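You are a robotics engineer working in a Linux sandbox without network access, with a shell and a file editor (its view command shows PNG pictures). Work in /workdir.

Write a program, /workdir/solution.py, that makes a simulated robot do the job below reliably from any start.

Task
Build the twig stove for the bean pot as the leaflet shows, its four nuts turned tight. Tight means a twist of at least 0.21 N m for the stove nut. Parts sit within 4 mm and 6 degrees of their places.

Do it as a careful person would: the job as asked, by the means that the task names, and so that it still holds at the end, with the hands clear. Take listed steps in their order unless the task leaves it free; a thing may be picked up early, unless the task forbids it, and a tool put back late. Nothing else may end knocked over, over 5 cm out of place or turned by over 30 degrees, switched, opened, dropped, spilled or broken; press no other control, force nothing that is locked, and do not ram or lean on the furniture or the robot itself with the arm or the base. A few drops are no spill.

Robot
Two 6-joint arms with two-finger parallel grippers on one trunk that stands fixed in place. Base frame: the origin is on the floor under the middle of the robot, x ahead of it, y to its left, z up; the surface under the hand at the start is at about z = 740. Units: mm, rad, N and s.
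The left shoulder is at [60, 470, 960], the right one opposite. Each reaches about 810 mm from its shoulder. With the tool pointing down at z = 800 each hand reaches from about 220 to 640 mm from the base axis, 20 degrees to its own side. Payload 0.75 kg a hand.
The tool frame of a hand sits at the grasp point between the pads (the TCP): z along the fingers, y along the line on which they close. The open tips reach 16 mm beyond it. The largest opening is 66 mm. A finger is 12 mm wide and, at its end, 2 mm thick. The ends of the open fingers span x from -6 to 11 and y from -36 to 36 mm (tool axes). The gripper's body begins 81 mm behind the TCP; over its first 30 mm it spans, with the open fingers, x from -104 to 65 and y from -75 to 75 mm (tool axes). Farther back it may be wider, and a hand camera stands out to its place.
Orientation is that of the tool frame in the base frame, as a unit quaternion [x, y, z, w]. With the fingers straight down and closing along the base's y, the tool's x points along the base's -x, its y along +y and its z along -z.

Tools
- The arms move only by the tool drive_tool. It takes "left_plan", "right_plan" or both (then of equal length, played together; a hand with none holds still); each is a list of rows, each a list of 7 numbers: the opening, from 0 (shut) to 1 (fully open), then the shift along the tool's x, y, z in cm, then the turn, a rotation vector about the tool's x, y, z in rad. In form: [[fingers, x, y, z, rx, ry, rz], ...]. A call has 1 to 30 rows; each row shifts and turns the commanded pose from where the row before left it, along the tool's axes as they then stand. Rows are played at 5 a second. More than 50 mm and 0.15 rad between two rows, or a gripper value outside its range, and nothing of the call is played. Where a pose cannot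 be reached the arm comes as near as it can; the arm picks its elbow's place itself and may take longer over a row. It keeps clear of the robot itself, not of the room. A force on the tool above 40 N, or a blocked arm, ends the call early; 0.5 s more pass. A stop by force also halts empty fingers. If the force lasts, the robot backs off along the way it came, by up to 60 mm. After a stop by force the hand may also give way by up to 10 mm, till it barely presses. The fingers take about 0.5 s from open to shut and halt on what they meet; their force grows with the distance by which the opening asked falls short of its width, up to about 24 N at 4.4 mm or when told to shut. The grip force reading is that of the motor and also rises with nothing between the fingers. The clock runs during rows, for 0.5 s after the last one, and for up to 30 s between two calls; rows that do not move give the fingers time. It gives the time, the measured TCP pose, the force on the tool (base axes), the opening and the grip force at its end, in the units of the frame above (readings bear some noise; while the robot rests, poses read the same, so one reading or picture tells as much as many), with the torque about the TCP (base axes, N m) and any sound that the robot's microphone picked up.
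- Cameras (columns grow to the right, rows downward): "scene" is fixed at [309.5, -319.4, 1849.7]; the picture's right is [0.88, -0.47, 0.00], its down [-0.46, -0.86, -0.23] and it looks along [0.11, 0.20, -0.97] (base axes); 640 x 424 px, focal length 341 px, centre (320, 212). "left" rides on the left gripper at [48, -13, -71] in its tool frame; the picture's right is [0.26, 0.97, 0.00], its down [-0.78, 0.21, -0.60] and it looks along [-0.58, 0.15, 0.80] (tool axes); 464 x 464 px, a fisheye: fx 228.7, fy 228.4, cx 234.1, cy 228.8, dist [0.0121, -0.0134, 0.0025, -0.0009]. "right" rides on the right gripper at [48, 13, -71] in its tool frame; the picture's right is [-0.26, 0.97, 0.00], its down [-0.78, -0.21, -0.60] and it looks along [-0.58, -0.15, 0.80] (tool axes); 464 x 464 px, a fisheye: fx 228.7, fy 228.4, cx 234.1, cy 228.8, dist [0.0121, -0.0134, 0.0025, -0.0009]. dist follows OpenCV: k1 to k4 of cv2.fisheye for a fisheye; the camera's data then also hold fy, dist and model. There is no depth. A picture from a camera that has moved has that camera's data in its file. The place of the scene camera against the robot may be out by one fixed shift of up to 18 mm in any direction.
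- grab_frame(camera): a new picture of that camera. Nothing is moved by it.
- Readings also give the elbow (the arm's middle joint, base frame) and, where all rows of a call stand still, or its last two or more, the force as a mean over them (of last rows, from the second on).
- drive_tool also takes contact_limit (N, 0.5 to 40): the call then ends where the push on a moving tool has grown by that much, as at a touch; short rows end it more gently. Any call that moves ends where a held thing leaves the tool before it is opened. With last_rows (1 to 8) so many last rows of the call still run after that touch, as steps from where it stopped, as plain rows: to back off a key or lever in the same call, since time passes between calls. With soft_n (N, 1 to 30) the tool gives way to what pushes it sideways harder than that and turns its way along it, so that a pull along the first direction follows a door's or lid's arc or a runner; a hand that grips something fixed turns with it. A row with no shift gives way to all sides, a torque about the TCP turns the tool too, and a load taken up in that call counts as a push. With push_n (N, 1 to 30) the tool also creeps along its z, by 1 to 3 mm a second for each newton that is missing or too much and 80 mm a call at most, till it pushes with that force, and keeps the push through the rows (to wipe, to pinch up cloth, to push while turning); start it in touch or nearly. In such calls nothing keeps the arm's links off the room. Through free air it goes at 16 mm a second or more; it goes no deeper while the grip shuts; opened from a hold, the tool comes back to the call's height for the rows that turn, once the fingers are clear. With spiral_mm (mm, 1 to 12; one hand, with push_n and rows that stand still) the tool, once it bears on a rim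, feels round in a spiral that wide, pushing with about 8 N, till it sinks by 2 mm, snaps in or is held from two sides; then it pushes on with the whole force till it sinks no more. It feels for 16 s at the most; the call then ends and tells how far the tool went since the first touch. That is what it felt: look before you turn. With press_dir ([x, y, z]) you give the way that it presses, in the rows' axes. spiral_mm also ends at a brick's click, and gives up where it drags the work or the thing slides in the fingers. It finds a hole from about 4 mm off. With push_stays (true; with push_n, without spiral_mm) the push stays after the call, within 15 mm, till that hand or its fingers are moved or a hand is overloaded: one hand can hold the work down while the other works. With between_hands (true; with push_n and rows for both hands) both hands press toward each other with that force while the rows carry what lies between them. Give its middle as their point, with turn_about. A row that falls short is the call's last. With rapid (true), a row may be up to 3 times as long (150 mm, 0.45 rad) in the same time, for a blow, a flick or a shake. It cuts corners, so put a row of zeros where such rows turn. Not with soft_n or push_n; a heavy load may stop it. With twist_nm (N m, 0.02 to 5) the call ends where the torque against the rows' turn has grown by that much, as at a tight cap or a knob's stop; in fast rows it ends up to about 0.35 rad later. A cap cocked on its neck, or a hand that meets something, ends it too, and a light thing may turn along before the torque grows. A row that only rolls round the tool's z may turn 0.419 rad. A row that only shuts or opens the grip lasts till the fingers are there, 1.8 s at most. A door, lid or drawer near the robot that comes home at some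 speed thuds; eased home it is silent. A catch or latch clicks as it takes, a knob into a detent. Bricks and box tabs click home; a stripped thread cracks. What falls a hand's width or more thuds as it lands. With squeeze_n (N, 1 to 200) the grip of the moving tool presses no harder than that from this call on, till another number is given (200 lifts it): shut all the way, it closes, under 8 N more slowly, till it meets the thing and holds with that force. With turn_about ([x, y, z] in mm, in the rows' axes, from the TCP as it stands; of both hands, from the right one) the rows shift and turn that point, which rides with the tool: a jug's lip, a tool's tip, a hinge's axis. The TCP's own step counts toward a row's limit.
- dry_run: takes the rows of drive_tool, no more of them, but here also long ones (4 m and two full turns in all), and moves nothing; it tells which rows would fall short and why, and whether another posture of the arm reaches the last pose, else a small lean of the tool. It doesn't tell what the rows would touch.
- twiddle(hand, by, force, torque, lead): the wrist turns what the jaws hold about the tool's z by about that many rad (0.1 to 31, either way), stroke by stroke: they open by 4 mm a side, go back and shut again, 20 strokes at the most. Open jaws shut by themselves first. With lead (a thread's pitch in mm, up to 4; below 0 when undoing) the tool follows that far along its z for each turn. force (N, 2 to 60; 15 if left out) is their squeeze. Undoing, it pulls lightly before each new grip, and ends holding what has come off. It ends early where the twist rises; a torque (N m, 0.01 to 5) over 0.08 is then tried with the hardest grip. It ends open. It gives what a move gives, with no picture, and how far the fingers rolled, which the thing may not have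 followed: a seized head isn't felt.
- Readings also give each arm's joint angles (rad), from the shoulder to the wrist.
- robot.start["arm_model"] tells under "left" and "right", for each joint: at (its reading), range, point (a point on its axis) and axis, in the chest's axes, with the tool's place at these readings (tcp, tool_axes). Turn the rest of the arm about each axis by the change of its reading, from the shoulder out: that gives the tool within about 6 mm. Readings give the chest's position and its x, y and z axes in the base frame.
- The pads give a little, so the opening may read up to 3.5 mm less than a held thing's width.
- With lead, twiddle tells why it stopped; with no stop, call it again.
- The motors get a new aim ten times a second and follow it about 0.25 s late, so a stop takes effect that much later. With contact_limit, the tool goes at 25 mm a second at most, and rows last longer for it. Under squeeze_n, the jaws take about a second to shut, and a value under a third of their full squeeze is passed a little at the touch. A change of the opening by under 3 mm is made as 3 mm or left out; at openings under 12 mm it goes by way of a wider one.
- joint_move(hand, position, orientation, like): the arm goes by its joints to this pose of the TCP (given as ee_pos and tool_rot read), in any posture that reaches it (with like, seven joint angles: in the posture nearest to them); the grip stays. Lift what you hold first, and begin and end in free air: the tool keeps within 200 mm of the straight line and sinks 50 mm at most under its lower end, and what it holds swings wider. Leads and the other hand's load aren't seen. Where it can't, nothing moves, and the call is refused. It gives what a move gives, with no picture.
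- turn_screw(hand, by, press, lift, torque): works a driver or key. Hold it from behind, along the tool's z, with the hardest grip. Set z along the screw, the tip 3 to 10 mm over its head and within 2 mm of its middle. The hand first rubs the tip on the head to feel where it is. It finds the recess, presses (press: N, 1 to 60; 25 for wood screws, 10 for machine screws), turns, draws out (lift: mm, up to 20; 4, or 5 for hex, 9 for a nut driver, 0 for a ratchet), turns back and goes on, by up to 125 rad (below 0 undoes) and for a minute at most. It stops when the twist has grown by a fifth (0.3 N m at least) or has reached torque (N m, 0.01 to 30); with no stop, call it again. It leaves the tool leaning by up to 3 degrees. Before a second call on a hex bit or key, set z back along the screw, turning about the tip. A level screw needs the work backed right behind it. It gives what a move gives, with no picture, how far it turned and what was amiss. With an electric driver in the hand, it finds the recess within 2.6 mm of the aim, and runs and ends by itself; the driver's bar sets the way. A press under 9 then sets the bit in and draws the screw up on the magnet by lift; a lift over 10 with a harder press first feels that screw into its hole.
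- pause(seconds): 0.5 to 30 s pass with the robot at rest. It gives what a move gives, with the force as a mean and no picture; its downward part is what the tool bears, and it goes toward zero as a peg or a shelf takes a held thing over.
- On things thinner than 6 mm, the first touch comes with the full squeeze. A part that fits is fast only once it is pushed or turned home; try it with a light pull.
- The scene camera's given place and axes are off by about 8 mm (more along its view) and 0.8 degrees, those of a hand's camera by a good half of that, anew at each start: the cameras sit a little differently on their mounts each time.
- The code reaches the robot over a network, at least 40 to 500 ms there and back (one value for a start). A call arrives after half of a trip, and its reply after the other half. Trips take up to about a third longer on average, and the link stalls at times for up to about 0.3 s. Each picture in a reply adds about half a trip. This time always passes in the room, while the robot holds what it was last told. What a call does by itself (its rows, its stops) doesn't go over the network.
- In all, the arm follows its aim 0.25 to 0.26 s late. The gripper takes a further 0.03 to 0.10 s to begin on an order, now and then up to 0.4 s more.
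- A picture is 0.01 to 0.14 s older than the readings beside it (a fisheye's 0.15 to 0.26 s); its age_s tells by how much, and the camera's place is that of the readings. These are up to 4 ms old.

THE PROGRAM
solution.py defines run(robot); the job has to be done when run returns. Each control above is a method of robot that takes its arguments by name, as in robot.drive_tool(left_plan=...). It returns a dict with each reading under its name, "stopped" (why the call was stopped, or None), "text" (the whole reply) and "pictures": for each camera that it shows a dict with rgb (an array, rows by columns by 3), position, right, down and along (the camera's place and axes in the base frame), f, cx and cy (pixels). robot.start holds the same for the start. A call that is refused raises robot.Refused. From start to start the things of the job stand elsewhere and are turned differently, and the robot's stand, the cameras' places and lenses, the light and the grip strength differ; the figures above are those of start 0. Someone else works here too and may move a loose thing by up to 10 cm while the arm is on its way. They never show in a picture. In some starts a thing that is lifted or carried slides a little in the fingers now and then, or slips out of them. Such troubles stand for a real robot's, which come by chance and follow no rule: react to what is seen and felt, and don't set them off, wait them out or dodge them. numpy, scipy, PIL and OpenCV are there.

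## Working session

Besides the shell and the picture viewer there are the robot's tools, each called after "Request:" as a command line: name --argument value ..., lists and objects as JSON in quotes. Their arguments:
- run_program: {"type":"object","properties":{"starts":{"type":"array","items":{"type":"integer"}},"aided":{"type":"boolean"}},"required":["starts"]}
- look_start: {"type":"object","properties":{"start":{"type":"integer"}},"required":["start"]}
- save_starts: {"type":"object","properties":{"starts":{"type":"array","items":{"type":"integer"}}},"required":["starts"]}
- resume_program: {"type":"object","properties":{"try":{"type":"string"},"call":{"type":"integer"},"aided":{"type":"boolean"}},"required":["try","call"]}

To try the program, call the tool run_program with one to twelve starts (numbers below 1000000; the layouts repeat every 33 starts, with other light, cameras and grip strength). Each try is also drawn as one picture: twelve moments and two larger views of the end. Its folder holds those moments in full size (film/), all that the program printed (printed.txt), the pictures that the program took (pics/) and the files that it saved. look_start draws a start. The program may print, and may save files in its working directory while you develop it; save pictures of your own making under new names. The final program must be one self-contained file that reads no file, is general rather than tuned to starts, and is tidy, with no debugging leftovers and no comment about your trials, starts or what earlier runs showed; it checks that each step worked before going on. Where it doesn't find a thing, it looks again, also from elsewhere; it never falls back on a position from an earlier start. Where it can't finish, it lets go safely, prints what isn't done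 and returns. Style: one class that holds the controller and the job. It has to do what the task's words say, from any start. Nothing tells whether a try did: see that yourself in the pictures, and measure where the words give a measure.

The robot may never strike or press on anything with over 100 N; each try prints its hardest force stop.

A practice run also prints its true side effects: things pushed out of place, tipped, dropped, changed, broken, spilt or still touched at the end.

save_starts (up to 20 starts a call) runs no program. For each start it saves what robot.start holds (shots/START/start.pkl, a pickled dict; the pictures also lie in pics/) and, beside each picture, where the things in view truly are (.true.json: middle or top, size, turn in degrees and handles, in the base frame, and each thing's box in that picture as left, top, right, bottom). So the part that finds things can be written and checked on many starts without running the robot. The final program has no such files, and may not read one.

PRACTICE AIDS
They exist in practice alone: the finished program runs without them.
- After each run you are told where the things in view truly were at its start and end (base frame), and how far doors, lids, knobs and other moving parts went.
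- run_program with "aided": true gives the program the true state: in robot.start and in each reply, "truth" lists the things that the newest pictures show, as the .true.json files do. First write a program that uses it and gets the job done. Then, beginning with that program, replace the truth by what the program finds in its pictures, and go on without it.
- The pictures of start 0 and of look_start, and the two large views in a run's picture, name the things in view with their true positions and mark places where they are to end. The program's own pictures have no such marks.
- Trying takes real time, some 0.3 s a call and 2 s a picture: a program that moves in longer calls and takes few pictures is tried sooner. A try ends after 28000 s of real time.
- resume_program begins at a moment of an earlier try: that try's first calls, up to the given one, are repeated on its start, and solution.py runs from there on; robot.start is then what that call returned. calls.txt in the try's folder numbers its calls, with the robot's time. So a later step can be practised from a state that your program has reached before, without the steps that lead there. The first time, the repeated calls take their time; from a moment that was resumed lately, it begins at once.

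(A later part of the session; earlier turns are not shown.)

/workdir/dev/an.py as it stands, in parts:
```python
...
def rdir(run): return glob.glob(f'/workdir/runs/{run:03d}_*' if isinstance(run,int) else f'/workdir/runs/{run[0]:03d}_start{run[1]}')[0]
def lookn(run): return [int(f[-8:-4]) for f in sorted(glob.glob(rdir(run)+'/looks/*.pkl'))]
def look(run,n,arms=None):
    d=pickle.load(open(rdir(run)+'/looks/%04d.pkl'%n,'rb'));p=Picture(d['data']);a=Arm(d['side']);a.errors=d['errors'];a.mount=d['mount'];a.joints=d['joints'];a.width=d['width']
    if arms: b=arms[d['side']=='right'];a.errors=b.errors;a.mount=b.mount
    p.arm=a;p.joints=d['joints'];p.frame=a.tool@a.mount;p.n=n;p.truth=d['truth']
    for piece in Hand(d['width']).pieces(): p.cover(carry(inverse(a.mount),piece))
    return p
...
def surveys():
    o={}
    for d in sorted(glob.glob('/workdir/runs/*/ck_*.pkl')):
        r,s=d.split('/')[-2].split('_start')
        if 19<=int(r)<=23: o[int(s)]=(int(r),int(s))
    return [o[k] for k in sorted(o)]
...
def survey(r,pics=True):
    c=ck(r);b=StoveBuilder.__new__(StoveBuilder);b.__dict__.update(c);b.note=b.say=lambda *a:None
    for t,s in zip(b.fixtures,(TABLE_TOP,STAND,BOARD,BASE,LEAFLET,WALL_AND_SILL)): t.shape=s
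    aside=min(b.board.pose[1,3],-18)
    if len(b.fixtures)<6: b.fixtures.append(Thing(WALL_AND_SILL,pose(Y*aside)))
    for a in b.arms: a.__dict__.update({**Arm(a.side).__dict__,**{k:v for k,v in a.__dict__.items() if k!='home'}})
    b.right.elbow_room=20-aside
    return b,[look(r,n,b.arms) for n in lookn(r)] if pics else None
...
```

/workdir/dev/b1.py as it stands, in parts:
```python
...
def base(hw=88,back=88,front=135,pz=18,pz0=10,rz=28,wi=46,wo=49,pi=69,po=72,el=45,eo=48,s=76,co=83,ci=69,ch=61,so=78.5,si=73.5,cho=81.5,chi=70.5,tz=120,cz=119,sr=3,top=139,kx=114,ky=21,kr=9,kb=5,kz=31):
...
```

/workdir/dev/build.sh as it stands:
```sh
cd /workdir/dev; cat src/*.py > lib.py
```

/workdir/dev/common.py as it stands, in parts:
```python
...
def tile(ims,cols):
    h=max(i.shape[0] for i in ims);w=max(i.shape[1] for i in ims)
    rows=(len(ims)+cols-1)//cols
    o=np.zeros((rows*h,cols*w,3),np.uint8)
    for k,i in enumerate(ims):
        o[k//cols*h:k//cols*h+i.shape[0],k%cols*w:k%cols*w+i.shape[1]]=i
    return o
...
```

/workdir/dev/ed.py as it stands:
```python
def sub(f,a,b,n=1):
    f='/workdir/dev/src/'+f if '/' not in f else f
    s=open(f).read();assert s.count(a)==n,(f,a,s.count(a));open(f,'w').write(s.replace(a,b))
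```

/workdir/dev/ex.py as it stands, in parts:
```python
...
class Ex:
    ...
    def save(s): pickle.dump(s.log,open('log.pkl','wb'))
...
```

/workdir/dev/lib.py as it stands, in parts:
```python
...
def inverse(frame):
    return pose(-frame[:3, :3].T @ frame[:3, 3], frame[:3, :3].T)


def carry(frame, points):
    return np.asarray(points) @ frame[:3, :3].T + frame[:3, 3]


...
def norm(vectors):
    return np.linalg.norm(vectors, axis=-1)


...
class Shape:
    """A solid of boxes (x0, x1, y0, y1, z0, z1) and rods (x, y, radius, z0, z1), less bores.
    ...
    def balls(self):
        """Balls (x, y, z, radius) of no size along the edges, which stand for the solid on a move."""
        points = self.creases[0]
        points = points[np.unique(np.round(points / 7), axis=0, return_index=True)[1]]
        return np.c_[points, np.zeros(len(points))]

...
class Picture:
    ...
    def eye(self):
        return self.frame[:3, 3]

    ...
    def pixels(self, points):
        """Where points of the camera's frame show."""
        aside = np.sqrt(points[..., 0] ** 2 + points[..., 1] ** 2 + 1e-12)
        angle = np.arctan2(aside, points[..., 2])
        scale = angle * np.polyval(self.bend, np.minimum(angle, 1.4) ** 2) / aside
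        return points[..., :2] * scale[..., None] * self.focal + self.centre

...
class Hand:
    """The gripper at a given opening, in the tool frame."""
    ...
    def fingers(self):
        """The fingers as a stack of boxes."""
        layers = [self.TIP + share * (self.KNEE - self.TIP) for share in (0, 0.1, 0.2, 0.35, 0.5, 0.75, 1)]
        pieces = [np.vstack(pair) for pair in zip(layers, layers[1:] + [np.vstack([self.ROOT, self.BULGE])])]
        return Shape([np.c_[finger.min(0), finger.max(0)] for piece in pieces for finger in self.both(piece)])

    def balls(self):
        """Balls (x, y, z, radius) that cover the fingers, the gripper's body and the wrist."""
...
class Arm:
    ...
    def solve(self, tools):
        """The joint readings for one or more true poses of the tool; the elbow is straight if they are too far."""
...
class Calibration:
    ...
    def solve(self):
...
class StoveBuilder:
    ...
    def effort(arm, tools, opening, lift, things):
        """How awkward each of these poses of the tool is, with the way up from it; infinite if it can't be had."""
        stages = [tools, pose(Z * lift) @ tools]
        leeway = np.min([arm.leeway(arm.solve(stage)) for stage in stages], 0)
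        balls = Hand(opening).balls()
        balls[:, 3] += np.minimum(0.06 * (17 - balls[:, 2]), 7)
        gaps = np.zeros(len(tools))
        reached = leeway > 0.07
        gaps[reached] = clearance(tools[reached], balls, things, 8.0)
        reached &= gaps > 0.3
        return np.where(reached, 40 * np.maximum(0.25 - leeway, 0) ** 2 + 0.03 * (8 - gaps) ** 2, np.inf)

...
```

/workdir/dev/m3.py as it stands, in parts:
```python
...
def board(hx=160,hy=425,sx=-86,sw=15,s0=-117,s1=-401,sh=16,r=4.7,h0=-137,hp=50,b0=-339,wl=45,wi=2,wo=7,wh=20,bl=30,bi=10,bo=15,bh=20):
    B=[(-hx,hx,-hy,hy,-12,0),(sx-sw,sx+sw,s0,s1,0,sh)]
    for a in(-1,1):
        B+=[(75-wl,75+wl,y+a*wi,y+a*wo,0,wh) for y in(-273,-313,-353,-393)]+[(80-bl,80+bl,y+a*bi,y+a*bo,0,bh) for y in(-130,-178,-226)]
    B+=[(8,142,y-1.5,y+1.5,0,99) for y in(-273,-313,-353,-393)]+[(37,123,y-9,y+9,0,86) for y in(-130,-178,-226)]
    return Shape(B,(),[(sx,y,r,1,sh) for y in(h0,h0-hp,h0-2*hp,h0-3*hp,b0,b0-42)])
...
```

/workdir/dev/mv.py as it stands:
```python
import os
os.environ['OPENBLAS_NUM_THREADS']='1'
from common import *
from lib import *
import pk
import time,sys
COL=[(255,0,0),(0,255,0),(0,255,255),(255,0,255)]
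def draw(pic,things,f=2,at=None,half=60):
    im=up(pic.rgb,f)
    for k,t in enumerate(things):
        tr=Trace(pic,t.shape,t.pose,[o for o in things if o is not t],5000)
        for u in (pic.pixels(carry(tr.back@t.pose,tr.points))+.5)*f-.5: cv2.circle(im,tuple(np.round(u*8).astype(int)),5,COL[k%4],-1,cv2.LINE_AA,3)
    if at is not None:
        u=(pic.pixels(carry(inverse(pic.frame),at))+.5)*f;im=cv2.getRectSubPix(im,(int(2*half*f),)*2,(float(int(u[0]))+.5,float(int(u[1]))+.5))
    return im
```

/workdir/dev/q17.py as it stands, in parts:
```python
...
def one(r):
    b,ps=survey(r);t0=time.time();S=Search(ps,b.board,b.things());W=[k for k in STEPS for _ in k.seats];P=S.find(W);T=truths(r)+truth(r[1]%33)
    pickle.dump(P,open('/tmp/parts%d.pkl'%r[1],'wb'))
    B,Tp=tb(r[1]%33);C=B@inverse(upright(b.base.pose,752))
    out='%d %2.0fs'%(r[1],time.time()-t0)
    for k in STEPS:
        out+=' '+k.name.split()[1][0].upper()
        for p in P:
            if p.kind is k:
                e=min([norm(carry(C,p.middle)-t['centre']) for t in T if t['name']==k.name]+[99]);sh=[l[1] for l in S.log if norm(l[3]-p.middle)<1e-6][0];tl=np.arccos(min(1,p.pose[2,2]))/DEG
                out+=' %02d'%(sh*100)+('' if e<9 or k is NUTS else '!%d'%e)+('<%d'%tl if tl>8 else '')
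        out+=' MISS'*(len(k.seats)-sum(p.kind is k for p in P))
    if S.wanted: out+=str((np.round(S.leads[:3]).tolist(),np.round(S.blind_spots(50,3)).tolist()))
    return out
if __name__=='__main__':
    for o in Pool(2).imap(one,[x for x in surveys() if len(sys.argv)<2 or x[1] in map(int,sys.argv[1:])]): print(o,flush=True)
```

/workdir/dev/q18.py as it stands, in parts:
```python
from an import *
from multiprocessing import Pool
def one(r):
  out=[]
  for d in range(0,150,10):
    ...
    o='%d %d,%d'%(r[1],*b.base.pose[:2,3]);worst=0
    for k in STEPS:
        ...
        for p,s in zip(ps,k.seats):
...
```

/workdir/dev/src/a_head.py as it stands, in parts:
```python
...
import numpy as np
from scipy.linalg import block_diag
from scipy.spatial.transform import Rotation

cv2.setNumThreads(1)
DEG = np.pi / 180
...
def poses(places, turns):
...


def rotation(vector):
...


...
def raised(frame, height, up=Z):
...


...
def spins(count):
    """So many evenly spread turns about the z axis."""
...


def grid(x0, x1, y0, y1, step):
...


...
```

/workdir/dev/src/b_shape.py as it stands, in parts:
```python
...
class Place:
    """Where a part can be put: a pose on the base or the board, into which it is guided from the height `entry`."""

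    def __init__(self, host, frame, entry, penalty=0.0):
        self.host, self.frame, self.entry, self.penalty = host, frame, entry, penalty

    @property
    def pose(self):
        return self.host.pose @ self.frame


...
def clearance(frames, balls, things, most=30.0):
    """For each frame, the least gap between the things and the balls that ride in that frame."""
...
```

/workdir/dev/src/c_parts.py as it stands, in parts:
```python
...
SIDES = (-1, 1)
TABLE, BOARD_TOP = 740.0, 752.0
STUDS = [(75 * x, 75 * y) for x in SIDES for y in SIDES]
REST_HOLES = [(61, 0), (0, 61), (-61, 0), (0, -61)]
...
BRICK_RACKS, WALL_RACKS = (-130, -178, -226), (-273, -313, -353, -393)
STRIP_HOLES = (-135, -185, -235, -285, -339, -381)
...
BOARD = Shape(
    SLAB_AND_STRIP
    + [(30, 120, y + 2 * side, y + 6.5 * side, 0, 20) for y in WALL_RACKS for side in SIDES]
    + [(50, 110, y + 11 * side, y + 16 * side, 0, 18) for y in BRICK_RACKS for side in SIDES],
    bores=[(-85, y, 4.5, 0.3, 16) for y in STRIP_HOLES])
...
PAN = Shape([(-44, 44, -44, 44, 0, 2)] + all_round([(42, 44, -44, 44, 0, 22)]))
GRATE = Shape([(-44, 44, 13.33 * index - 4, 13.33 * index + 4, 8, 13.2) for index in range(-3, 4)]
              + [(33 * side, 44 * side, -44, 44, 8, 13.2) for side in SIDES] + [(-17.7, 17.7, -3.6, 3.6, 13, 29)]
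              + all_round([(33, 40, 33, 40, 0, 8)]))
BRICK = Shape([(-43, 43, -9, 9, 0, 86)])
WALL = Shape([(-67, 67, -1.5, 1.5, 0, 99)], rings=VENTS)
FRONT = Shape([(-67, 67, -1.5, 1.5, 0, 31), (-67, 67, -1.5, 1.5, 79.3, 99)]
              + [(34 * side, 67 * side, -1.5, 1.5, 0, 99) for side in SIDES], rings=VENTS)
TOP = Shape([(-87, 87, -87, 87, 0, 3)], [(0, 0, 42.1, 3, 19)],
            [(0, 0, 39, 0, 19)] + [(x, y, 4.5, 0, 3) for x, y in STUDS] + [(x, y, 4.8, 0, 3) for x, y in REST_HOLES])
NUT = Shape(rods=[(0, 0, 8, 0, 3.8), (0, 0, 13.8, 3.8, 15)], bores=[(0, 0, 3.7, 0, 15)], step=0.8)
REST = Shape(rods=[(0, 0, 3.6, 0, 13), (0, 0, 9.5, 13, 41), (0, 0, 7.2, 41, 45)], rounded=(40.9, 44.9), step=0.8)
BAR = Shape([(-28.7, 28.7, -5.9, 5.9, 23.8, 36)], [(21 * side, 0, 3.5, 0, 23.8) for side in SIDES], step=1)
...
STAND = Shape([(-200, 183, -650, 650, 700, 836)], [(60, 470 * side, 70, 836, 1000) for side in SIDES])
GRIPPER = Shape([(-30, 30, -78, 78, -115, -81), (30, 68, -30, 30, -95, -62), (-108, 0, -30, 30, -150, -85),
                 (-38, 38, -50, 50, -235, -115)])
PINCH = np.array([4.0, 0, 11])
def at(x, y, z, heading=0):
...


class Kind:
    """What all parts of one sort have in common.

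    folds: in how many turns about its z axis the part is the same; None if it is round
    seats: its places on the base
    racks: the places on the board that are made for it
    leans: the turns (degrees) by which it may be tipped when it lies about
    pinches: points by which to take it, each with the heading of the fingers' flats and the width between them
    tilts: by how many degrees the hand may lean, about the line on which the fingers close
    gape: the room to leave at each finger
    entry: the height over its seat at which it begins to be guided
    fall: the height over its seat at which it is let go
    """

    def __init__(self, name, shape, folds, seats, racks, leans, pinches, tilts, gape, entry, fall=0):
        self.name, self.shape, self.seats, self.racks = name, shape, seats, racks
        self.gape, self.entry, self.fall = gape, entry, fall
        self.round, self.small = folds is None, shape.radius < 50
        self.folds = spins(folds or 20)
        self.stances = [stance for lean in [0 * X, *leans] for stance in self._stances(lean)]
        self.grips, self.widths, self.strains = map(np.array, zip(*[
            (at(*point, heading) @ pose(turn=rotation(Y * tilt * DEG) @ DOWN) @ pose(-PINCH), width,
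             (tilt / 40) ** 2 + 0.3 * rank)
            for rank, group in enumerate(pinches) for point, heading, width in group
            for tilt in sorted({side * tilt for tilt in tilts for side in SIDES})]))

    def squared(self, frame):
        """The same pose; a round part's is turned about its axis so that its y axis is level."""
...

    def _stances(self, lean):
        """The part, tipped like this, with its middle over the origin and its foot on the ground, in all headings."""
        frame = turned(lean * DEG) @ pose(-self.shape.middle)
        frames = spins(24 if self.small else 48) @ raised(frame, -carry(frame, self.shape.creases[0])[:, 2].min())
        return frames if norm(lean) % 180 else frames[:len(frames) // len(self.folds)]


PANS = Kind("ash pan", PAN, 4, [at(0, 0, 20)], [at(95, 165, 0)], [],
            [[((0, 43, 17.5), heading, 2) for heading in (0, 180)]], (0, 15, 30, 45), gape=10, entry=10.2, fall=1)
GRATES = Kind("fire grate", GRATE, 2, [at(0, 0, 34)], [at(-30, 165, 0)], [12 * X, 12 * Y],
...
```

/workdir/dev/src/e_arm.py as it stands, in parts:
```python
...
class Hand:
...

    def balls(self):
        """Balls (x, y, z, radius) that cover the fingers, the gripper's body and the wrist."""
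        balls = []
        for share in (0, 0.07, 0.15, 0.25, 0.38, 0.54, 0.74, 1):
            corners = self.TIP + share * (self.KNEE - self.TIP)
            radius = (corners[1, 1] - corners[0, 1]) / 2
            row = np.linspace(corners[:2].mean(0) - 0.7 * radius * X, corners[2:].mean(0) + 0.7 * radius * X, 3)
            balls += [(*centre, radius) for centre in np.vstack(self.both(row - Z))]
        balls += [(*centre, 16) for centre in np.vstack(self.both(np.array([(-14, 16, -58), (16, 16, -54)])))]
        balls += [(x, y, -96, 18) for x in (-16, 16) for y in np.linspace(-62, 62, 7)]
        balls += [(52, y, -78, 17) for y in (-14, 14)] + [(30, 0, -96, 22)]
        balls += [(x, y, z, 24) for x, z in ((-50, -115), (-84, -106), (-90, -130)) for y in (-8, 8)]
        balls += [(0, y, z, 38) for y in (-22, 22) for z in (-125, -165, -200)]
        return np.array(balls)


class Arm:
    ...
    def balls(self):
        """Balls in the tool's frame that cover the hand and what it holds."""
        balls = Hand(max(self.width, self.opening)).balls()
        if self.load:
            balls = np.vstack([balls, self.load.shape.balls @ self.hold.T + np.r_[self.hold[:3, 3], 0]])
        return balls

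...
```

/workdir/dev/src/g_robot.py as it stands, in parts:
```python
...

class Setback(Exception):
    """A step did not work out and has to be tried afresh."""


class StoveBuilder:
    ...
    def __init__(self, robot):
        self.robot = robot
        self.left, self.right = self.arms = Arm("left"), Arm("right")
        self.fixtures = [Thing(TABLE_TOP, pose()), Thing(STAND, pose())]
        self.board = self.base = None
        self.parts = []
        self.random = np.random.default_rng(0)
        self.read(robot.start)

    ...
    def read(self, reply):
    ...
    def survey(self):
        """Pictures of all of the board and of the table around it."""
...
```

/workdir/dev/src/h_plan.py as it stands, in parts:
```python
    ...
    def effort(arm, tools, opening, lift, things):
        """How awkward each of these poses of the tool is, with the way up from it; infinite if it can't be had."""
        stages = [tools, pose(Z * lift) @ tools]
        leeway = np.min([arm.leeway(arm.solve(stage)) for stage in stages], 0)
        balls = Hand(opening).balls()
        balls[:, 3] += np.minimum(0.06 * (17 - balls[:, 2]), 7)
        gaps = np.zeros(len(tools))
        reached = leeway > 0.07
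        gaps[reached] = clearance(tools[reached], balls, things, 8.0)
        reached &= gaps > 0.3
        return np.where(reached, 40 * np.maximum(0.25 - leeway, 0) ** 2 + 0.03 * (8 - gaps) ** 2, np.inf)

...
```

```bash
cd /workdir/dev; cat > q19.py <<'E'
from an import *
ims=[]
for n in lookn(23)[-5:]:
    p=look(23,n);T=pickle.load(open(rdir(23)+'/tool%d.pkl'%n,'rb'))
    p.rgb=np.uint8(255*(p.rgb/255.)**.6)
    im=up(p.rgb,2)
    if len(sys.argv)>1:
      for b in Hand(66).balls():
        c=carry(inverse(p.frame)@T,b[:3]);u=(p.pixels(c)+.5)*2-.5
        cv2.circle(im,tuple(np.round(u).astype(int)),int(2*228*b[3]/norm(c)),(0,255,0),1)
    u=(p.pixels(carry(inverse(p.frame)@T,(0,0,-100)))+.5)*2
    ims.append(cv2.getRectSubPix(im,(520,560),(float(u[0]),float(u[1]))))
save('a.png',tile(ims,3))
E
python q19.py
```

```text
(no output)
```

View /workdir/view/a.png

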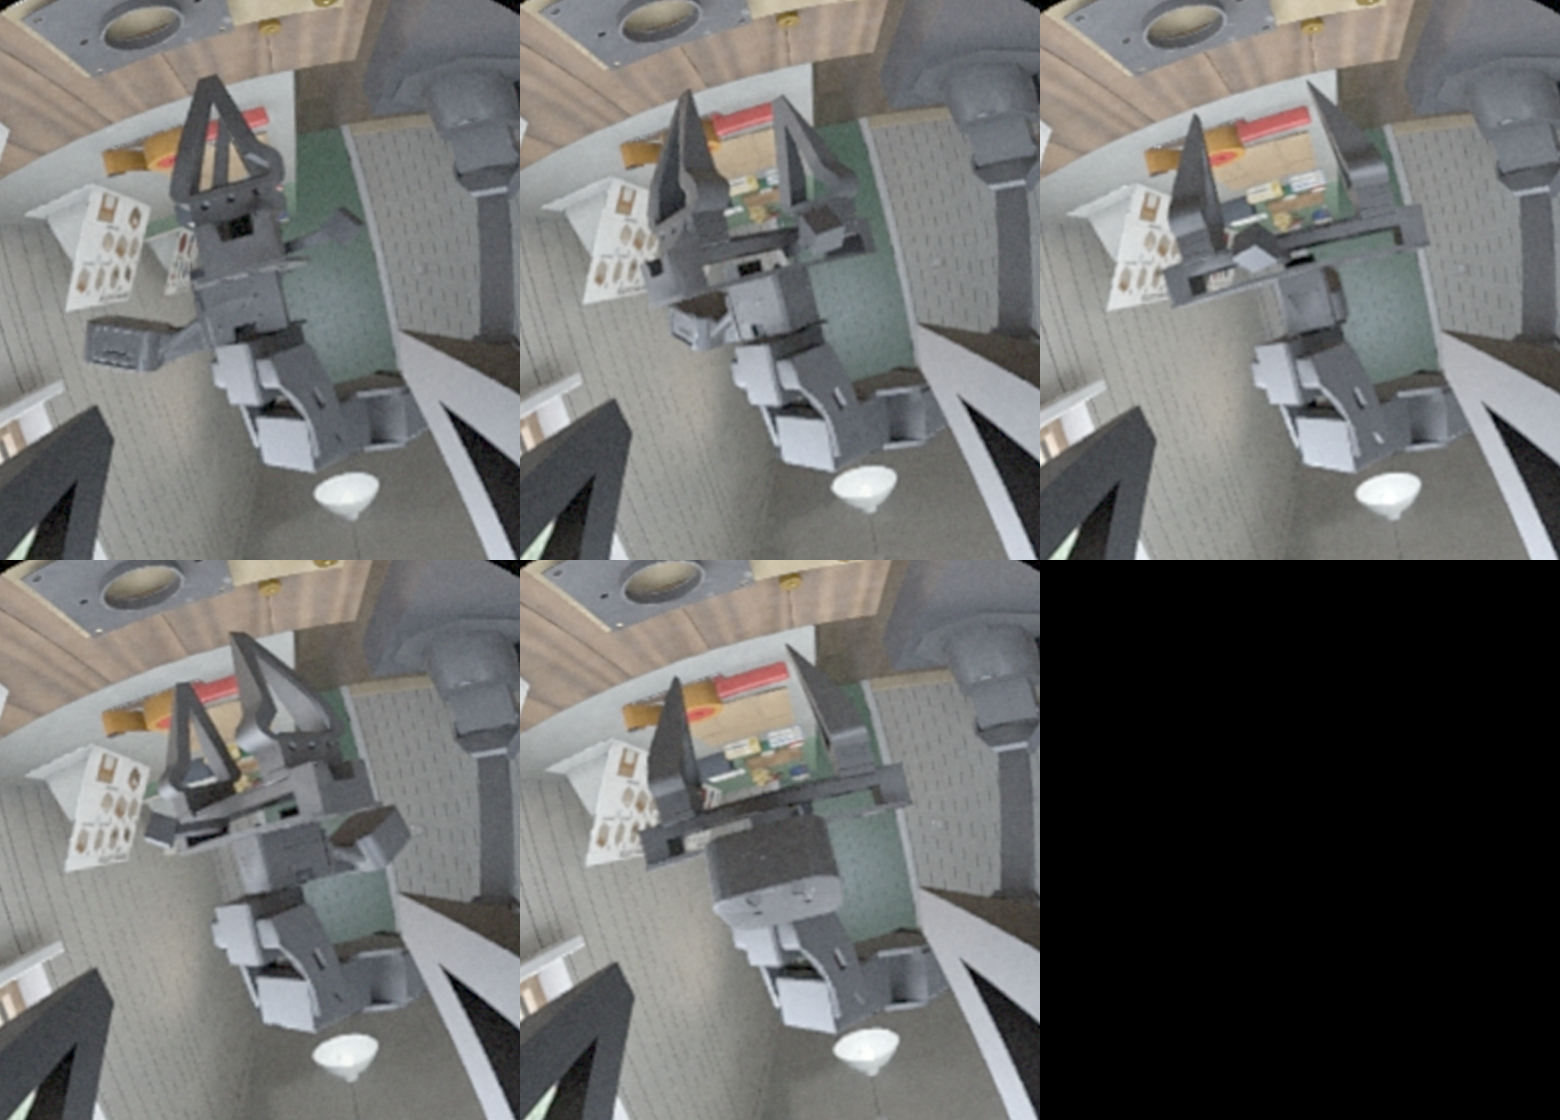

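```bash
cd /workdir/dev; cat > q19.py <<'E'
from an import *
ims=[]
balls=[(x, y, -86, 14) for x in (-14, 10) for y in np.linspace(-64, 64, 9)]
balls+=[(55,-15,-79,15),(34,-12,-85,10)]
balls+=[(x,y,z,14) for x,z in ((-48,-122),(-78,-120),(-98,-110)) for y in (-10,10)]
balls+=[(0,0,-115,28)]+[(0, 0, z, 38) for z in (-145, -175, -205)]
for n in lookn(23)[-5:]:
    p=look(23,n);T=pickle.load(open(rdir(23)+'/tool%d.pkl'%n,'rb'))
    p.rgb=np.uint8(255*(p.rgb/255.)**.6)
    im=up(p.rgb,2)
    for b in np.array(balls):
        c=carry(inverse(p.frame)@T,b[:3]);u=(p.pixels(c)+.5)*2-.5
        cv2.circle(im,tuple(np.round(u).astype(int)),int(2*228*b[3]/norm(c)),(0,255,0),1)
    u=(p.pixels(carry(inverse(p.frame)@T,(0,0,-100)))+.5)*2
    ims.append(cv2.getRectSubPix(im,(420,460),(float(u[0]),float(u[1]))))
save('a.png',tile([ims[i] for i in (0,2,4)],3))
E
python q19.py
```

```text
(no output)
```

View /workdir/view/a.png

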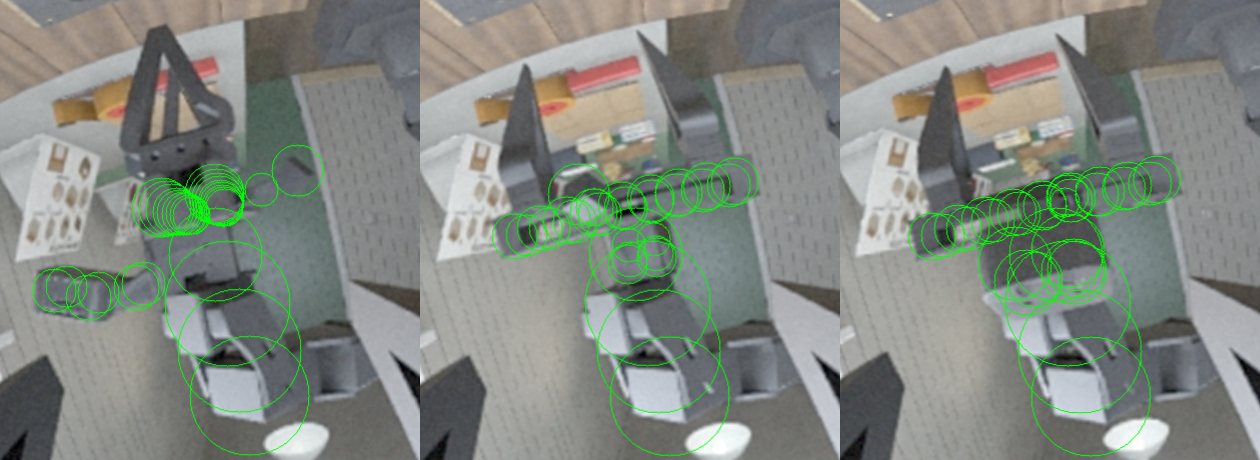

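```bash
cd /workdir/dev; cat > /tmp/e.py <<'E'
from ed import sub
sub('e_arm.py','''    def balls(self):
        """Balls (x, y, z, radius) that cover the fingers, the gripper's body and the wrist."""''','''    def balls(self, camera_side):
        """Balls (x, y, z, radius) that cover the fingers, the gripper's body, the camera and the wrist."""''')
sub('e_arm.py','''        balls += [(x, y, -96, 18) for x in (-16, 16) for y in np.linspace(-62, 62, 7)]
        balls += [(52, y, -78, 17) for y in (-14, 14)] + [(30, 0, -96, 22)]
        balls += [(x, y, z, 24) for x, z in ((-50, -115), (-84, -106), (-90, -130)) for y in (-8, 8)]
        balls += [(0, y, z, 38) for y in (-22, 22) for z in (-125, -165, -200)]
''','''        balls += [(x, y, -87, 15) for x in (-12, 10) for y in np.linspace(-64, 64, 9)]
        balls += [(55, 15 * camera_side, -79, 15), (34, 12 * camera_side, -85, 10)]
        balls += [(x, y, z, 15) for x, z in ((-48, -122), (-76, -119), (-98, -109)) for y in (-12, 12)]
        balls += [(0, 0, -115, 30)] + [(0, 0, z, 45) for z in (-150, -180, -210)]
''')
sub('e_arm.py','Hand(max(self.width, self.opening)).balls()','Hand(max(self.width, self.opening)).balls(self.sign)')
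sub('h_plan.py','Hand(opening).balls()','Hand(opening).balls(arm.sign)')
sub('c_parts.py','''GRIPPER = Shape([(-30, 30, -78, 78, -115, -81), (30, 68, -30, 30, -95, -62), (-108, 0, -30, 30, -150, -85),
                 (-38, 38, -50, 50, -235, -115)])''','''GRIPPER = Shape([(-25, 25, -78, 78, -100, -72), (25, 68, -30, 30, -95, -64), (-112, 0, -27, 27, -135, -94),
                 (-30, 30, -30, 30, -235, -100)])''')
sub('c_parts.py','for heading in (0, 180)]], (0, 15, 30, 45), gape=10, entry=10.2, fall=1)','for heading in (0, 180)]], (0, 8, 16, 25, 35, 45), gape=10, entry=10.2, fall=2)')
E
python /tmp/e.py 2>&1 || PYTHONPATH=. python /tmp/e.py; sh build.sh; ls /tmp/parts*.pkl | wc -l; time python q18.py $(seq 33 62) 64 65
```

```text
Traceback (most recent call last):
  File "/tmp/e.py", line 1, in <module>
    from ed import sub
ModuleNotFoundError: No module named 'ed'
32
33 490,-64 P 0/1 G 0/0 B 4 2 0 W 9 8 2 F 0 T 2 N 1 0 0/0 4 R 1 1 0 0 B 3 d=0
34 457,0 P 2 G 1 B 3 0/0 0 W 8 0/2 2 F 0 T 0 N 2 0 5 3 R 2 2 0 0 B -/1 d=40
35 475,-12 P 2 G 3 B 7 0/0 0 W 10 0/3 2 F 0 T 1 N 2 1 10 2 R -/1 8 0 0 B 1 d=70
36 444,-58 P 4 G 0/0 B 3 1 0 W 4 5 2 F 0 T 1 N 0 1 1 2 R -/0 1 0 1 B 1 d=0
37 446,-111 P 0/1 G 1 B 3 0 0 W 4 3 2 F 0 T 2 N 4 1 1/0 3 R 1 0 0 0 B 4 d=0
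38 491,-56 P 0/1 G 0/0 B 3 2 0 W 8 0/4 2 F 0 T 2 N 1 1 0/0 4 R 1 1 0 0 B 3 d=0
39 441,-101 P 0/1 G 1 B 3 0 0 W 4 3 2 F 0 T 2 N 0 0 1/0 -/1 R 0 0 0 0 B 1 d=0
40 468,-6 P 2 G 2 B 6 0/0 0 W 10 0/2 2 F 0 T 1 N 2 -/0 7 1 R 2 2 2 0 B 1 d=70
41 443,-11 P 1 G 1 B 3 3 0 W 6 9 2 F 0 T 0 N 2 0 5 1 R 1 1 0 0 B 1/1 d=0
42 514,-106 P 1/1 G 0/0 B 2 1 0 W 0/5 8 2 F 0 T 0/0 N 0/0 0 2 4 R 1 1 0 0 B 1 d=30
43 379,-97 P 6 G 1 B 0 0 0 W 2 2 2 F 0 T 1 N 2 2 1 2/0 R 0 0 0 0 B 0/- d=0
44 441,3 P 1 G 1 B 3 9 0 W 6 0/2 2 F 0 T 0 N 2 1 4 1 R 2 2 0 -/0 B 10 d=0
45 437,-54 P 4 G 0/0 B 3 1 0 W 4 5 2 F 0 T 1 N 0 0 0 2 R 1 1 0 0 B -/1 d=0
46 485,-55 P 0/1 G 0/0 B 4 2 0 W 10 0/4 2 F 0 T 2 N 1 1 1/0 -/1 R 1 1 0 0 B 1 d=0
47 443,-7 P 2 G 1 B 3 8 0 W 5 0/2 2 F 0 T 0 N 2 0 1 2 R 1 1 0 0 B 1 d=0
48 445,-8 P 2 G 1 B 3 4 0 W 6 9 2 F 0 T 0 N 2 1 2 1 R 1 0 0 0 B 1 d=0
49 487,-64 P 0/1 G 0/0 B 3 2 0 W 9 7 2 F 0 T 2 N 4 1 0/0 8 R -/1 1 0 0 B 1 d=0
50 479,-22 P 3 G 0/0 B 4 8 0 W 0/5 0/3 2 F 0 T 1 N 2 5 0/0 4 R 2 2 0 B 1 d=60
51 421,-55 P 3 G 1 B 0 0 0 W 4 5 2 F 0 T 1 N 2 0 -/0 1 R 0 -/0 0 0 B 1/1 d=0
52 443,-64 P 5 G 0/0 B 3 0 0 W 4 4 2 F 0 T 1 N 3 0 1 -/1 R 1 1 0 0 B 1 d=0
53 480,-17 P 3 G 0/1 B 5 0/0 0 W 0/5 0/3 2 F 0 T 1 N 2 6 9 2 R 2 2 -/0 0 B 1 d=60
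54 476,-51 P 0/1 G 1 B 3 2 0 W 6 7 2 F 0 T 2 N 3 1 1/0 3 R 1 1 0 0 B 1 d=0
55 478,-166 P 7 G 1 B 0/2 0 0 W 4 2 2 F 0 T 0/0 N 1 0 1 6 R 0 0 0 0 B 1 d=0
56 487,-57 P 0/1 G 0/0 B 2 2 0 W 0/5 0/4 2 F 0 T 2 N 3 1 1/0 3 R 1 1 0 0 B 1 d=50
57 444,-93 P 0/1 G 2 B 3 0 0 W 4 4 2 F 0 T 2 N 1 1 4/0 3 R 1 0 0 0 B 1 d=0
58 481,-58 P 0/1 G 0/0 B 3 2 0 W 9 8 2 F 0 T 2 N 0 0 1/0 3 R 1 1 0 5 B 1 d=0
59 472,-10 P 2 G 3 B 4 10 0 W 9 0/3 2 F 0 T 1 N 2 0 1/0 2 R 2 2 0 0 B 3 d=20
60 444,-55 P 3 G 0/0 B 3 1 0 W 4 5 2 F 0 T 1 N 4 1 0 3 R 2 1 0 0 B -/1 d=0
61 466,18 P 2 G 0 B -/2 0/0 0 W 9 0/2 3 F 1 T 0 N -/0 2 5 1 R -/1 4 1 0 B 1 d=110
62 475,-12 P 2 G 0/1 B 7 9 0 W 9 0/3 3 F 0 T 1 N 2 1 -/0 2 R 2 2 0 -/0 B 4 d=70
64 504,-54 P 0/1 G 0/0 B 3 4 0 W 0/5 0/4 2 F 0 T 2 N 0 2 1/0 3 R 2 2 0 0 B 1 d=20
65 441,-11 P 2 G 1 B 3 4 0 W 5 9 2 F 0 T 0 N 2 5 6 2 R 1 2 0 0 B 1 d=0
real	0m29.113s
user	0m55.583s
sys	0m0.963s
```

```bash
cd /workdir/dev; cat ed.py; cat > /tmp/e.py <<'E'
from ed import sub
sub('b_shape.py','''    """Where a part can be put: a pose on the base or the board, into which it is guided from the height `entry`."""

    def __init__(self, host, frame, entry, penalty=0.0):
        self.host, self.frame, self.entry, self.penalty = host, frame, entry, penalty
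''','''    """Where a part can be put: a pose on the base, the top or the board.

    entry: the height over it at which the part begins to be guided
    fall: the height over it at which the part is let go
    onward: the effort of getting the part from here to its seat
    """

    def __init__(self, host, frame, entry=0.0, fall=0.0, onward=np.inf):
        self.host, self.frame, self.entry, self.fall, self.onward = host, frame, entry, fall, onward
''')
sub('c_parts.py','''    pinches: points by''','''    poises: the leans (degrees) in which it may be laid down on the way
    pinches: points by''')
sub('c_parts.py','''    entry: the height over its seat at which it begins to be guided
    fall: the height over its seat at which it is let go
''','''    entry, fall: those of its seats
''')
sub('c_parts.py','leans, pinches, tilts, gape, entry, fall=0):','leans, poises, pinches, tilts, gape, entry, fall=0):')
sub('c_parts.py','''for stance in self._stances(lean)]
''','''for stance in self._stances(lean, 24 if self.small else 48)]
        self.poises = [stance for lean in poises for stance in self._stances(lean * X, 8 if self.small else 12)]
''')
sub('c_parts.py',''' @ pose(-PINCH), width,
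             (tilt / 40) ** 2 + 0.3 * rank)''',''' @ pose(-PINCH), width, 0.2 * rank)''')
sub('c_parts.py','def _stances(self, lean):','def _stances(self, lean, headings):')
sub('c_parts.py','spins(24 if self.small else 48) @ raised','spins(headings) @ raised')
s=open('src/c_parts.py').read()
s=s[:s.index('PANS = Kind')]+'''ALL_TILTS = range(0, 151, 10)
PANS = Kind("ash pan", PAN, 4, [at(0, 0, 20)], [at(95, 165, 0)], [], [0],
            [[((0, 43, 17), heading, 2) for heading in (0, 180)]], range(0, 49, 6), gape=10, entry=10.2, fall=1)
GRATES = Kind("fire grate", GRATE, 2, [at(0, 0, 34)], [at(-30, 165, 0)], [12 * X, 12 * Y], [0],
              [[((0, 0, 22.5), 0, 7.2)], [((0, 0, 22.5), 90, 35.4)]], range(0, 49, 6), gape=11, entry=8)
BRICKS = Kind("fire brick", BRICK, 2, [at(59, 0, 20, 90), at(0, 59, 20), at(0, -59, 20)],
              [at(80, y, 0) for y in BRICK_RACKS], [90 * X], [0],
              [[((0, 0, 74), 0, 18)], [((14 * side, 0, 74), 0, 18) for side in SIDES]], range(0, 55, 6),
              gape=7, entry=10.2)
EDGE_PINCHES = [[((x * side, 0, 89), 0, 3) for side in SIDES] for x in (0, 15, 30)]
WALLS = Kind("stove wall", WALL, 2, [at(75, 0, 20, 90), at(0, 75, 20), at(0, -75, 20)],
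             [at(75, y, 0) for y in WALL_RACKS[1:]], [90 * X], [], EDGE_PINCHES, range(0, 55, 6),
             gape=8, entry=99, fall=3)
FRONTS = Kind("stove front", FRONT, 2, [at(-75, 0, 20, 90)], [at(75, WALL_RACKS[0], 0)], [90 * X], [],
              EDGE_PINCHES, range(0, 55, 6), gape=8, entry=99, fall=3)
TOPS = Kind("stove top", TOP, 4, [at(0, 0, 120)], [at(60, 328, 10)], [], [0],
            [[(rotation(Z * around * DEG) @ (0, 40.5, 11.5), around + heading, 3.3)
              for around in (0, 30, 60) for heading in (0, 180)]], range(0, 41, 8), gape=9, entry=19)
NUTS = Kind("stove nut", NUT, None, [at(x, y, 123) for x, y in STUDS], [], [22 * X, 45 * X, 68 * X, 90 * X, 180 * X],
            [0, 90], [[((0, 0, 11), 0, 27)]], ALL_TILTS, gape=9, entry=16, fall=8)
RESTS = Kind("pot rest", REST, None, [at(x, y, 110) for x, y in REST_HOLES],
             [at(-85, y, 3) for y in STRIP_HOLES[:4]], [70 * X, 90 * X, 180 * X], [90],
             [[((0, 0, 33), 0, 19)]], ALL_TILTS, gape=10, entry=13, fall=1)
BARS = Kind("twig bar", BAR, 2, [at(-113.2, 0, 20, 90)], [at(-85, np.mean(STRIP_HOLES[4:]), 0, 90)],
            [17 * Y, 65 * X, 90 * X, 115 * X, 180 * X], [90],
            [[((0, 0, 31), 0, 11.8)], [((0, 0, 31), 90, 57.4)]], ALL_TILTS, gape=10, entry=13.8, fall=1)
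STEPS = [PANS, GRATES, BRICKS, WALLS, FRONTS, TOPS, NUTS, RESTS, BARS]

'''
open('src/c_parts.py','w').write(s)
E
PYTHONPATH=. python /tmp/e.py
cat > src/h_plan.py <<'E'
    # ---- planning

    @staticmethod
    def effort(arm, tools, opening, lift, things):
        """How awkward each of these poses of the tool is, with the way up from it; infinite if it can't be had.

        Poses that leave the fingertips too little room are raised a little, in place.
        """
        leeway = np.min([arm.leeway(arm.solve(raised(tools, height))) for height in (0, lift)], 0)
        balls = Hand(opening).balls(arm.sign)
        balls[:, 3] += np.minimum(0.06 * (17 - balls[:, 2]), 7)
        gaps = np.full(len(tools), -10.0)
        reached = (leeway > 0.07) & (tools[:, 2, 2] < -0.3)
        gaps[reached] = clearance(tools[reached], balls, things, 8.0)
        rises = np.where(gaps > -3.5, np.clip(2 - gaps, 0, 4.5), 0)
        tools[:, 2, 3] += rises
        gaps[rises > 0] = clearance(tools[rises > 0], balls, things, 8.0)
        efforts = (40 * np.maximum(0.25 - leeway, 0) ** 2 + 0.03 * (8 - gaps) ** 2 + 0.2 * rises
                   + 2 * (1 + tools[:, 2, 2]) + 8 * tools[:, 2, 1] ** 2)
        return np.where(gaps > 0.3, efforts, np.inf)

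    def grip_efforts(self, part, frame, gape, lift):
        """The efforts and the tool's poses for the part at this pose, by arm, fold and grip."""
        kind, things = part.kind, self.things(part)
        tools = np.array([kind.squared(frame) @ kind.folds[:, None] @ kind.grips] * 2)
        efforts = np.zeros(tools.shape[:3])
        for (side, arm), width in itertools.product(enumerate(self.arms), np.unique(kind.widths)):
            chosen = np.broadcast_to(kind.widths == width, efforts.shape[1:])
            some = tools[side, chosen]
            efforts[side, chosen] = self.effort(arm, some, min(width + 2 * gape, 66), lift, things)
            tools[side, chosen] = some
        return efforts + kind.strains, tools

    def taking(self, part):
        """The efforts and the tool's poses for taking the part from where it is."""
        return self.grip_efforts(part, part.pose, part.kind.gape, self.depth(part) + 15)

    def putting(self, part, place):
        """The efforts of putting the part there, by arm and grip."""
        return self.grip_efforts(part, raised(place.pose, place.fall), 5, place.entry + 10 - place.fall)[0].min(1)

    def depth(self, part):
        """How far the part has to be lifted to be clear of what is around it."""
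        heights = np.arange(5, 125, 5)
        gaps = clearance(poses(np.outer(heights, Z), np.eye(3)) @ part.pose, part.shape.balls, self.things(part))
        return heights[np.argmax(gaps > 4.5)]

    def seats(self, kind):
        """The seats for this kind of part that are still empty."""
        taken = [part.seat.frame for part in self.parts if part.seat]
        return [Place(self.base, frame, kind.entry, kind.fall, 0.0)
                for frame in kind.seats if not any(frame is other for other in taken)]

    def free_spots(self, part, things):
        """A few places on the board or the table, in the board's frame, with room for the part and the fingers."""
        reach = part.shape.radius + (25 if part.kind.small else 5)
        spots = grid(-260, 140, -420, 420, 12)
        spots[(np.abs(spots[:, :2]) + part.shape.radius > BOARD.bounds[1, :2]).any(1), 2] = TABLE - BOARD_TOP
        places = carry(self.board.pose, spots)
        disc = np.array([(*point[:2], z, 0) for point in grid(-144, 144, -144, 144, 12) if norm(point) < reach
                         for z in (6, 15)])
        free = (clearance(poses(places, np.eye(3)), disc, things, 5.0) > 3) & (places[:, 0] > 200 + reach)
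        handy = [(300, 0, TABLE), (360, -170, TABLE), (360, 170, TABLE), part.middle] if free.any() else []
        return [spots[free][index] for index in {norm(places[free] - point).argmin() for point in handy}]

    def parkings(self, part, shunned=()):
        """The places where the part can be left for the other hand, or for another grip."""
        kind, things = part.kind, self.things(part) + list(shunned)
        slots = [] if kind is NUTS else kind.seats + FRONTS.seats * (kind is WALLS)
        places = ([Place(self.board, rack, 0 if kind in (PANS, GRATES, TOPS) else 18) for rack in kind.racks]
                  + [Place(self.base, slot, kind.entry, kind.fall) for slot in slots if kind is self.step]
                  + [Place(self.board, pose(spot) @ poise) for spot in self.free_spots(part, things) for poise in kind.poises])
        others = [thing.middle for thing in things if thing.kind is kind or thing.kind is FRONTS]
        return [place for place in places if clearance(place.pose[None], part.shape.balls, things)[0] > -2
                and all(norm(other - carry(place.pose, part.shape.middle)) > 12 for other in others)]

    def relays(self, part, seat):
        """The seat and the parking places, with the effort of the rest of the way from each."""
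        places = [seat] + self.parkings(part)
        efforts = np.array([self.putting(part, place).ravel() for place in places])
        links = (efforts[:, None] + efforts).min(2) + RELAY_EFFORT
        onward = np.array([place.onward for place in places])
        for _ in range(3):
            onward = np.minimum(onward, (links + onward).min(1))
        for place, effort in zip(places, onward):
            place.onward = effort
        return places

    def pairing(self, kind):
        """The loose parts of this kind, each with the seat that suits it best, and the effort of it all."""
        parts, seats = [part for part in self.parts if part.kind is kind and not part.seat], self.seats(kind)
        takes = [self.taking(part)[0].min(1) for part in parts]
        puts = [self.putting(parts[0], seat) for seat in seats]
        efforts = np.array([[min((take + put).min(), min(take.min(), 15) + min(put.min(), 15) + RELAY_EFFORT)
                             for take in takes] for put in puts])
        rows, columns = linear_sum_assignment(efforts)
        return [(parts[column], seats[row]) for row, column in zip(rows, columns)], efforts[rows, columns].sum()

    def first_move(self, part, places):
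        """The effort, the arm, its pose and its grip's width for the best way by one of these places."""
        efforts, tools = self.taking(part)
        efforts = efforts + np.min([self.putting(part, place) + place.onward for place in places], 0)[:, None]
        efforts += self.setbacks * self.random.random((2, 1, efforts.shape[2]))
        side, fold, grip = np.unravel_index(efforts.argmin(), efforts.shape)
        return efforts.min(), self.arms[side], tools[side, fold, grip], part.kind.widths[grip]

E
cat > /tmp/e.py <<'E'
from ed import sub
sub('a_head.py','from scipy.linalg import block_diag\n','from scipy.linalg import block_diag\nfrom scipy.optimize import linear_sum_assignment\n')
sub('g_robot.py','''

class Setback''','''RELAY_EFFORT = 3.0


class Setback''')
sub('g_robot.py','''        self.parts = []
''','''        self.parts = []
        self.step, self.setbacks = None, 0
''')
sub('./an.py','b.__dict__.update(c);','b.step=None;b.setbacks=0;b.__dict__.update(c);')
E
PYTHONPATH=. python /tmp/e.py; sh build.sh
cat > q18.py <<'E'
from an import *
from multiprocessing import Pool
def one(r):
    b,_=survey(r,0);b.parts=pickle.load(open('/tmp/parts%d.pkl'%r[1],'rb'));d=np.clip(b.base.pose[0,3]-445,0,88);d*=d>15;b.base.pose=pose(-X*d)@b.base.pose;t0=time.time()
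    o='%d %d,%d'%(r[1],*b.base.pose[:2,3])
    for k in STEPS:
        o+=' '+k.name.split()[1][0].upper();b.step=k
        for p,s in b.pairing(k)[0]:
            c,a,t,w=b.first_move(p,[s]);m=''
            if c>4.5:
                c2,a,t,w=b.first_move(p,b.relays(p,s));m='r' if c2<c else '';c=c2
            o+=' '+('%.0f'%c+m if c<99 else '-(%.0f/%.0f)'%(b.taking(p)[0].min(),b.putting(p,s).min()));p.pose=s.pose;p.seat=s
    return o+' d=%d %ds'%(d,time.time()-t0)
if __name__=='__main__':
    for o in Pool(2).imap(one,[x for x in surveys() if (len(sys.argv)<2 or x[1] in map(int,sys.argv[1:])) and x[1]!=63]): print(o,flush=True)
E
time python q18.py
```

```text
def sub(f,a,b,n=1):
    f='/workdir/dev/src/'+f if '/' not in f else f
    s=open(f).read();assert s.count(a)==n,(f,a,s.count(a));open(f,'w').write(s.replace(a,b))
33 445,-64 P 2 G -(0/0) B 0 0 0 W 2 3 2 F 0 T 0 N 0 1 1 1 R 0 0 0 0 B 2 d=45 4s
34 445,0 P 1 G 0 B 1 5 0 W 4 5r 2 F 0 T 0 N 0 0 2 1 R 1 0 0 0 B 3 d=52 7s
35 457,-12 P 1 G 1 B 1 6r 0 W 5 5r 2 F 0 T 0 N 1 1 2 1 R 3 7r 1 0 B 1 d=88 12s
36 444,-58 P 2 G 2 B 2 0 0 W 3 3 2 F 0 T 0 N 0 1 1 1 R 0 7r 0 0 B 1 d=0 5s
37 446,-111 P -(0/1) G 0 B 1 0 0 W 2 2 2 F 0 T 1 N 2 1 1 2 R 0 0 0 0 B 2 d=0 4s
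38 445,-56 P 2 G 2 B 0 1 0 W 2 3 2 F 0 T 0 N 0 0 0 1 R 0 0 0 0 B 1 d=46 2s
39 441,-101 P -(0/1) G 1 B 2 0 0 W 2 2 1 F 0 T 1 N 0 1 0 4 R 0 0 0 0 B 1 d=0 4s
40 450,-6 P 1 G 0 B 1 6r 0 W 5 5r 2 F 0 T 0 N 1 0 -(inf/0) 0 R 1 1 0 0 B 1 d=88 11s
41 443,-11 P 1 G 0 B 1 1 0 W 3 5 2 F 0 T 0 N 1 0 2 1 R 1 1 0 0 B 5r d=0 7s
42 456,-106 P -(0/1) G 3r B 0 0 0 W 2 2 2 F 0 T 1 N -(inf/0) 0 1 1 R 0 0 0 0 B 1 d=88 9s
43 379,-97 P 2 G 1 B 0 0 0 W 2 2 2 F 0 T 0 N 2 1 0 1 R 0 0 0 0 B -(0/inf) d=0 4s
44 441,3 P 1 G 0 B 1 5 0 W 4 5r 2 F 0 T 0 N 1 1 1 1 R 6r 0 0 0 B 3 d=0 11s
45 437,-54 P 2 G 1 B 1 0 0 W 3 3 1 F 0 T 0 N 0 0 0 1 R 0 0 0 0 B -(inf/0) d=0 4s
46 445,-55 P 2 G 1 B 0 0 0 W 3 3 2 F 0 T 0 N -(inf/0) 0 0 1 R 0 0 0 0 B 1 d=40 4s
47 443,-7 P 1 G 0 B 2 4 0 W 3 5r 2 F 0 T 0 N 0 0 1 1 R 1 0 0 0 B 1 d=0 5s
48 445,-8 P 1 G 0 B 2 2 0 W 3 5 2 F 0 T 0 N 1 0 1 1 R 1 0 0 0 B 1 d=0 5s
49 445,-64 P 2 G 3r B 0 0 0 W 2 3 2 F 0 T 0 N 2 0 7r 1 R 8r 0 0 0 B 1 d=42 10s
50 451,-22 P 1 G 1 B 1 1 1 W 5 5r 2 F 0 T 0 N 2 0 6 1 R 2 0 0 B 1 d=88 9s
51 421,-55 P 1 G 1 B 0 0 0 W 2 3 2 F 0 T 0 N 1 0 6r 1 R 0 -(inf/0) 0 0 B 5r d=0 9s
52 443,-64 P 2 G 2 B 2 0 0 W 2 3 2 F 0 T 0 N 4 0 0 1 R 0 0 0 0 B 1 d=0 2s
53 452,-17 P 1 G 1 B 1 2 1 W 5 9r 2 F 0 T 0 N 1 0 1 0 R 1 -(inf/0) 0 0 B 1 d=88 10s
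54 445,-51 P 2 G 0 B 0 0 0 W 3 3 2 F 0 T 0 N 1 0 7r 1 R 0 0 0 0 B 1 d=31 5s
55 445,-166 P 3 G 0 B 0 0 0 W 2 2 1 F 0 T 4r N 0 1 0 1 R 0 0 0 0 B 1 d=33 7s
56 449,-57 P 2 G 2 B 0 0 0 W 4 4 2 F 0 T 0 N 1 0 12r 1 R 1 2 0 0 B 1 d=88 5s
57 444,-93 P -(0/1) G 1 B 2 0 0 W 2 2 2 F 0 T 1 N 0 1 1 2 R 0 0 0 0 B 1 d=0 4s
58 445,-58 P 2 G 1 B 0 0 0 W 3 3 2 F 0 T 0 N 2 0 0 1 R 0 0 0 2 B 1 d=36 2s
59 445,-10 P 1 G 0 B 1 2 0 W 4 5 2 F 0 T 0 N 1 0 -(inf/0) 1 R 1 1 0 0 B 4r d=47 9s
60 444,-55 P 2 G 1 B 1 0 0 W 3 3 2 F 0 T 0 N 2 1 0 1 R 0 0 0 0 B -(inf/0) d=0 4s
61 488,18 P 1 G 1 B 7r 7r 0 W 6 5r 2 F 0 T 0 N 1 0 -(inf/0) 0 R 2 1 0 0 B 1 d=88 13s
62 457,-12 P 1 G 0 B 1 6r 0 W 5 5r 2 F 0 T 0 N 1 0 -(inf/0) 1 R 1 -(inf/0) 0 0 B 3 d=88 14s
64 445,-54 P 2 G 2 B 0 0 1 W 3 4 2 F 0 T 0 N 1 1 0 0 R 0 0 0 0 B 1 d=79 2s
65 441,-11 P 1 G 0 B 2 2 0 W 3 5r 2 F 0 T 0 N 1 0 2 1 R 1 0 0 0 B 1 d=0 5s
real	1m54.259s
user	3m25.195s
sys	0m15.870s
```

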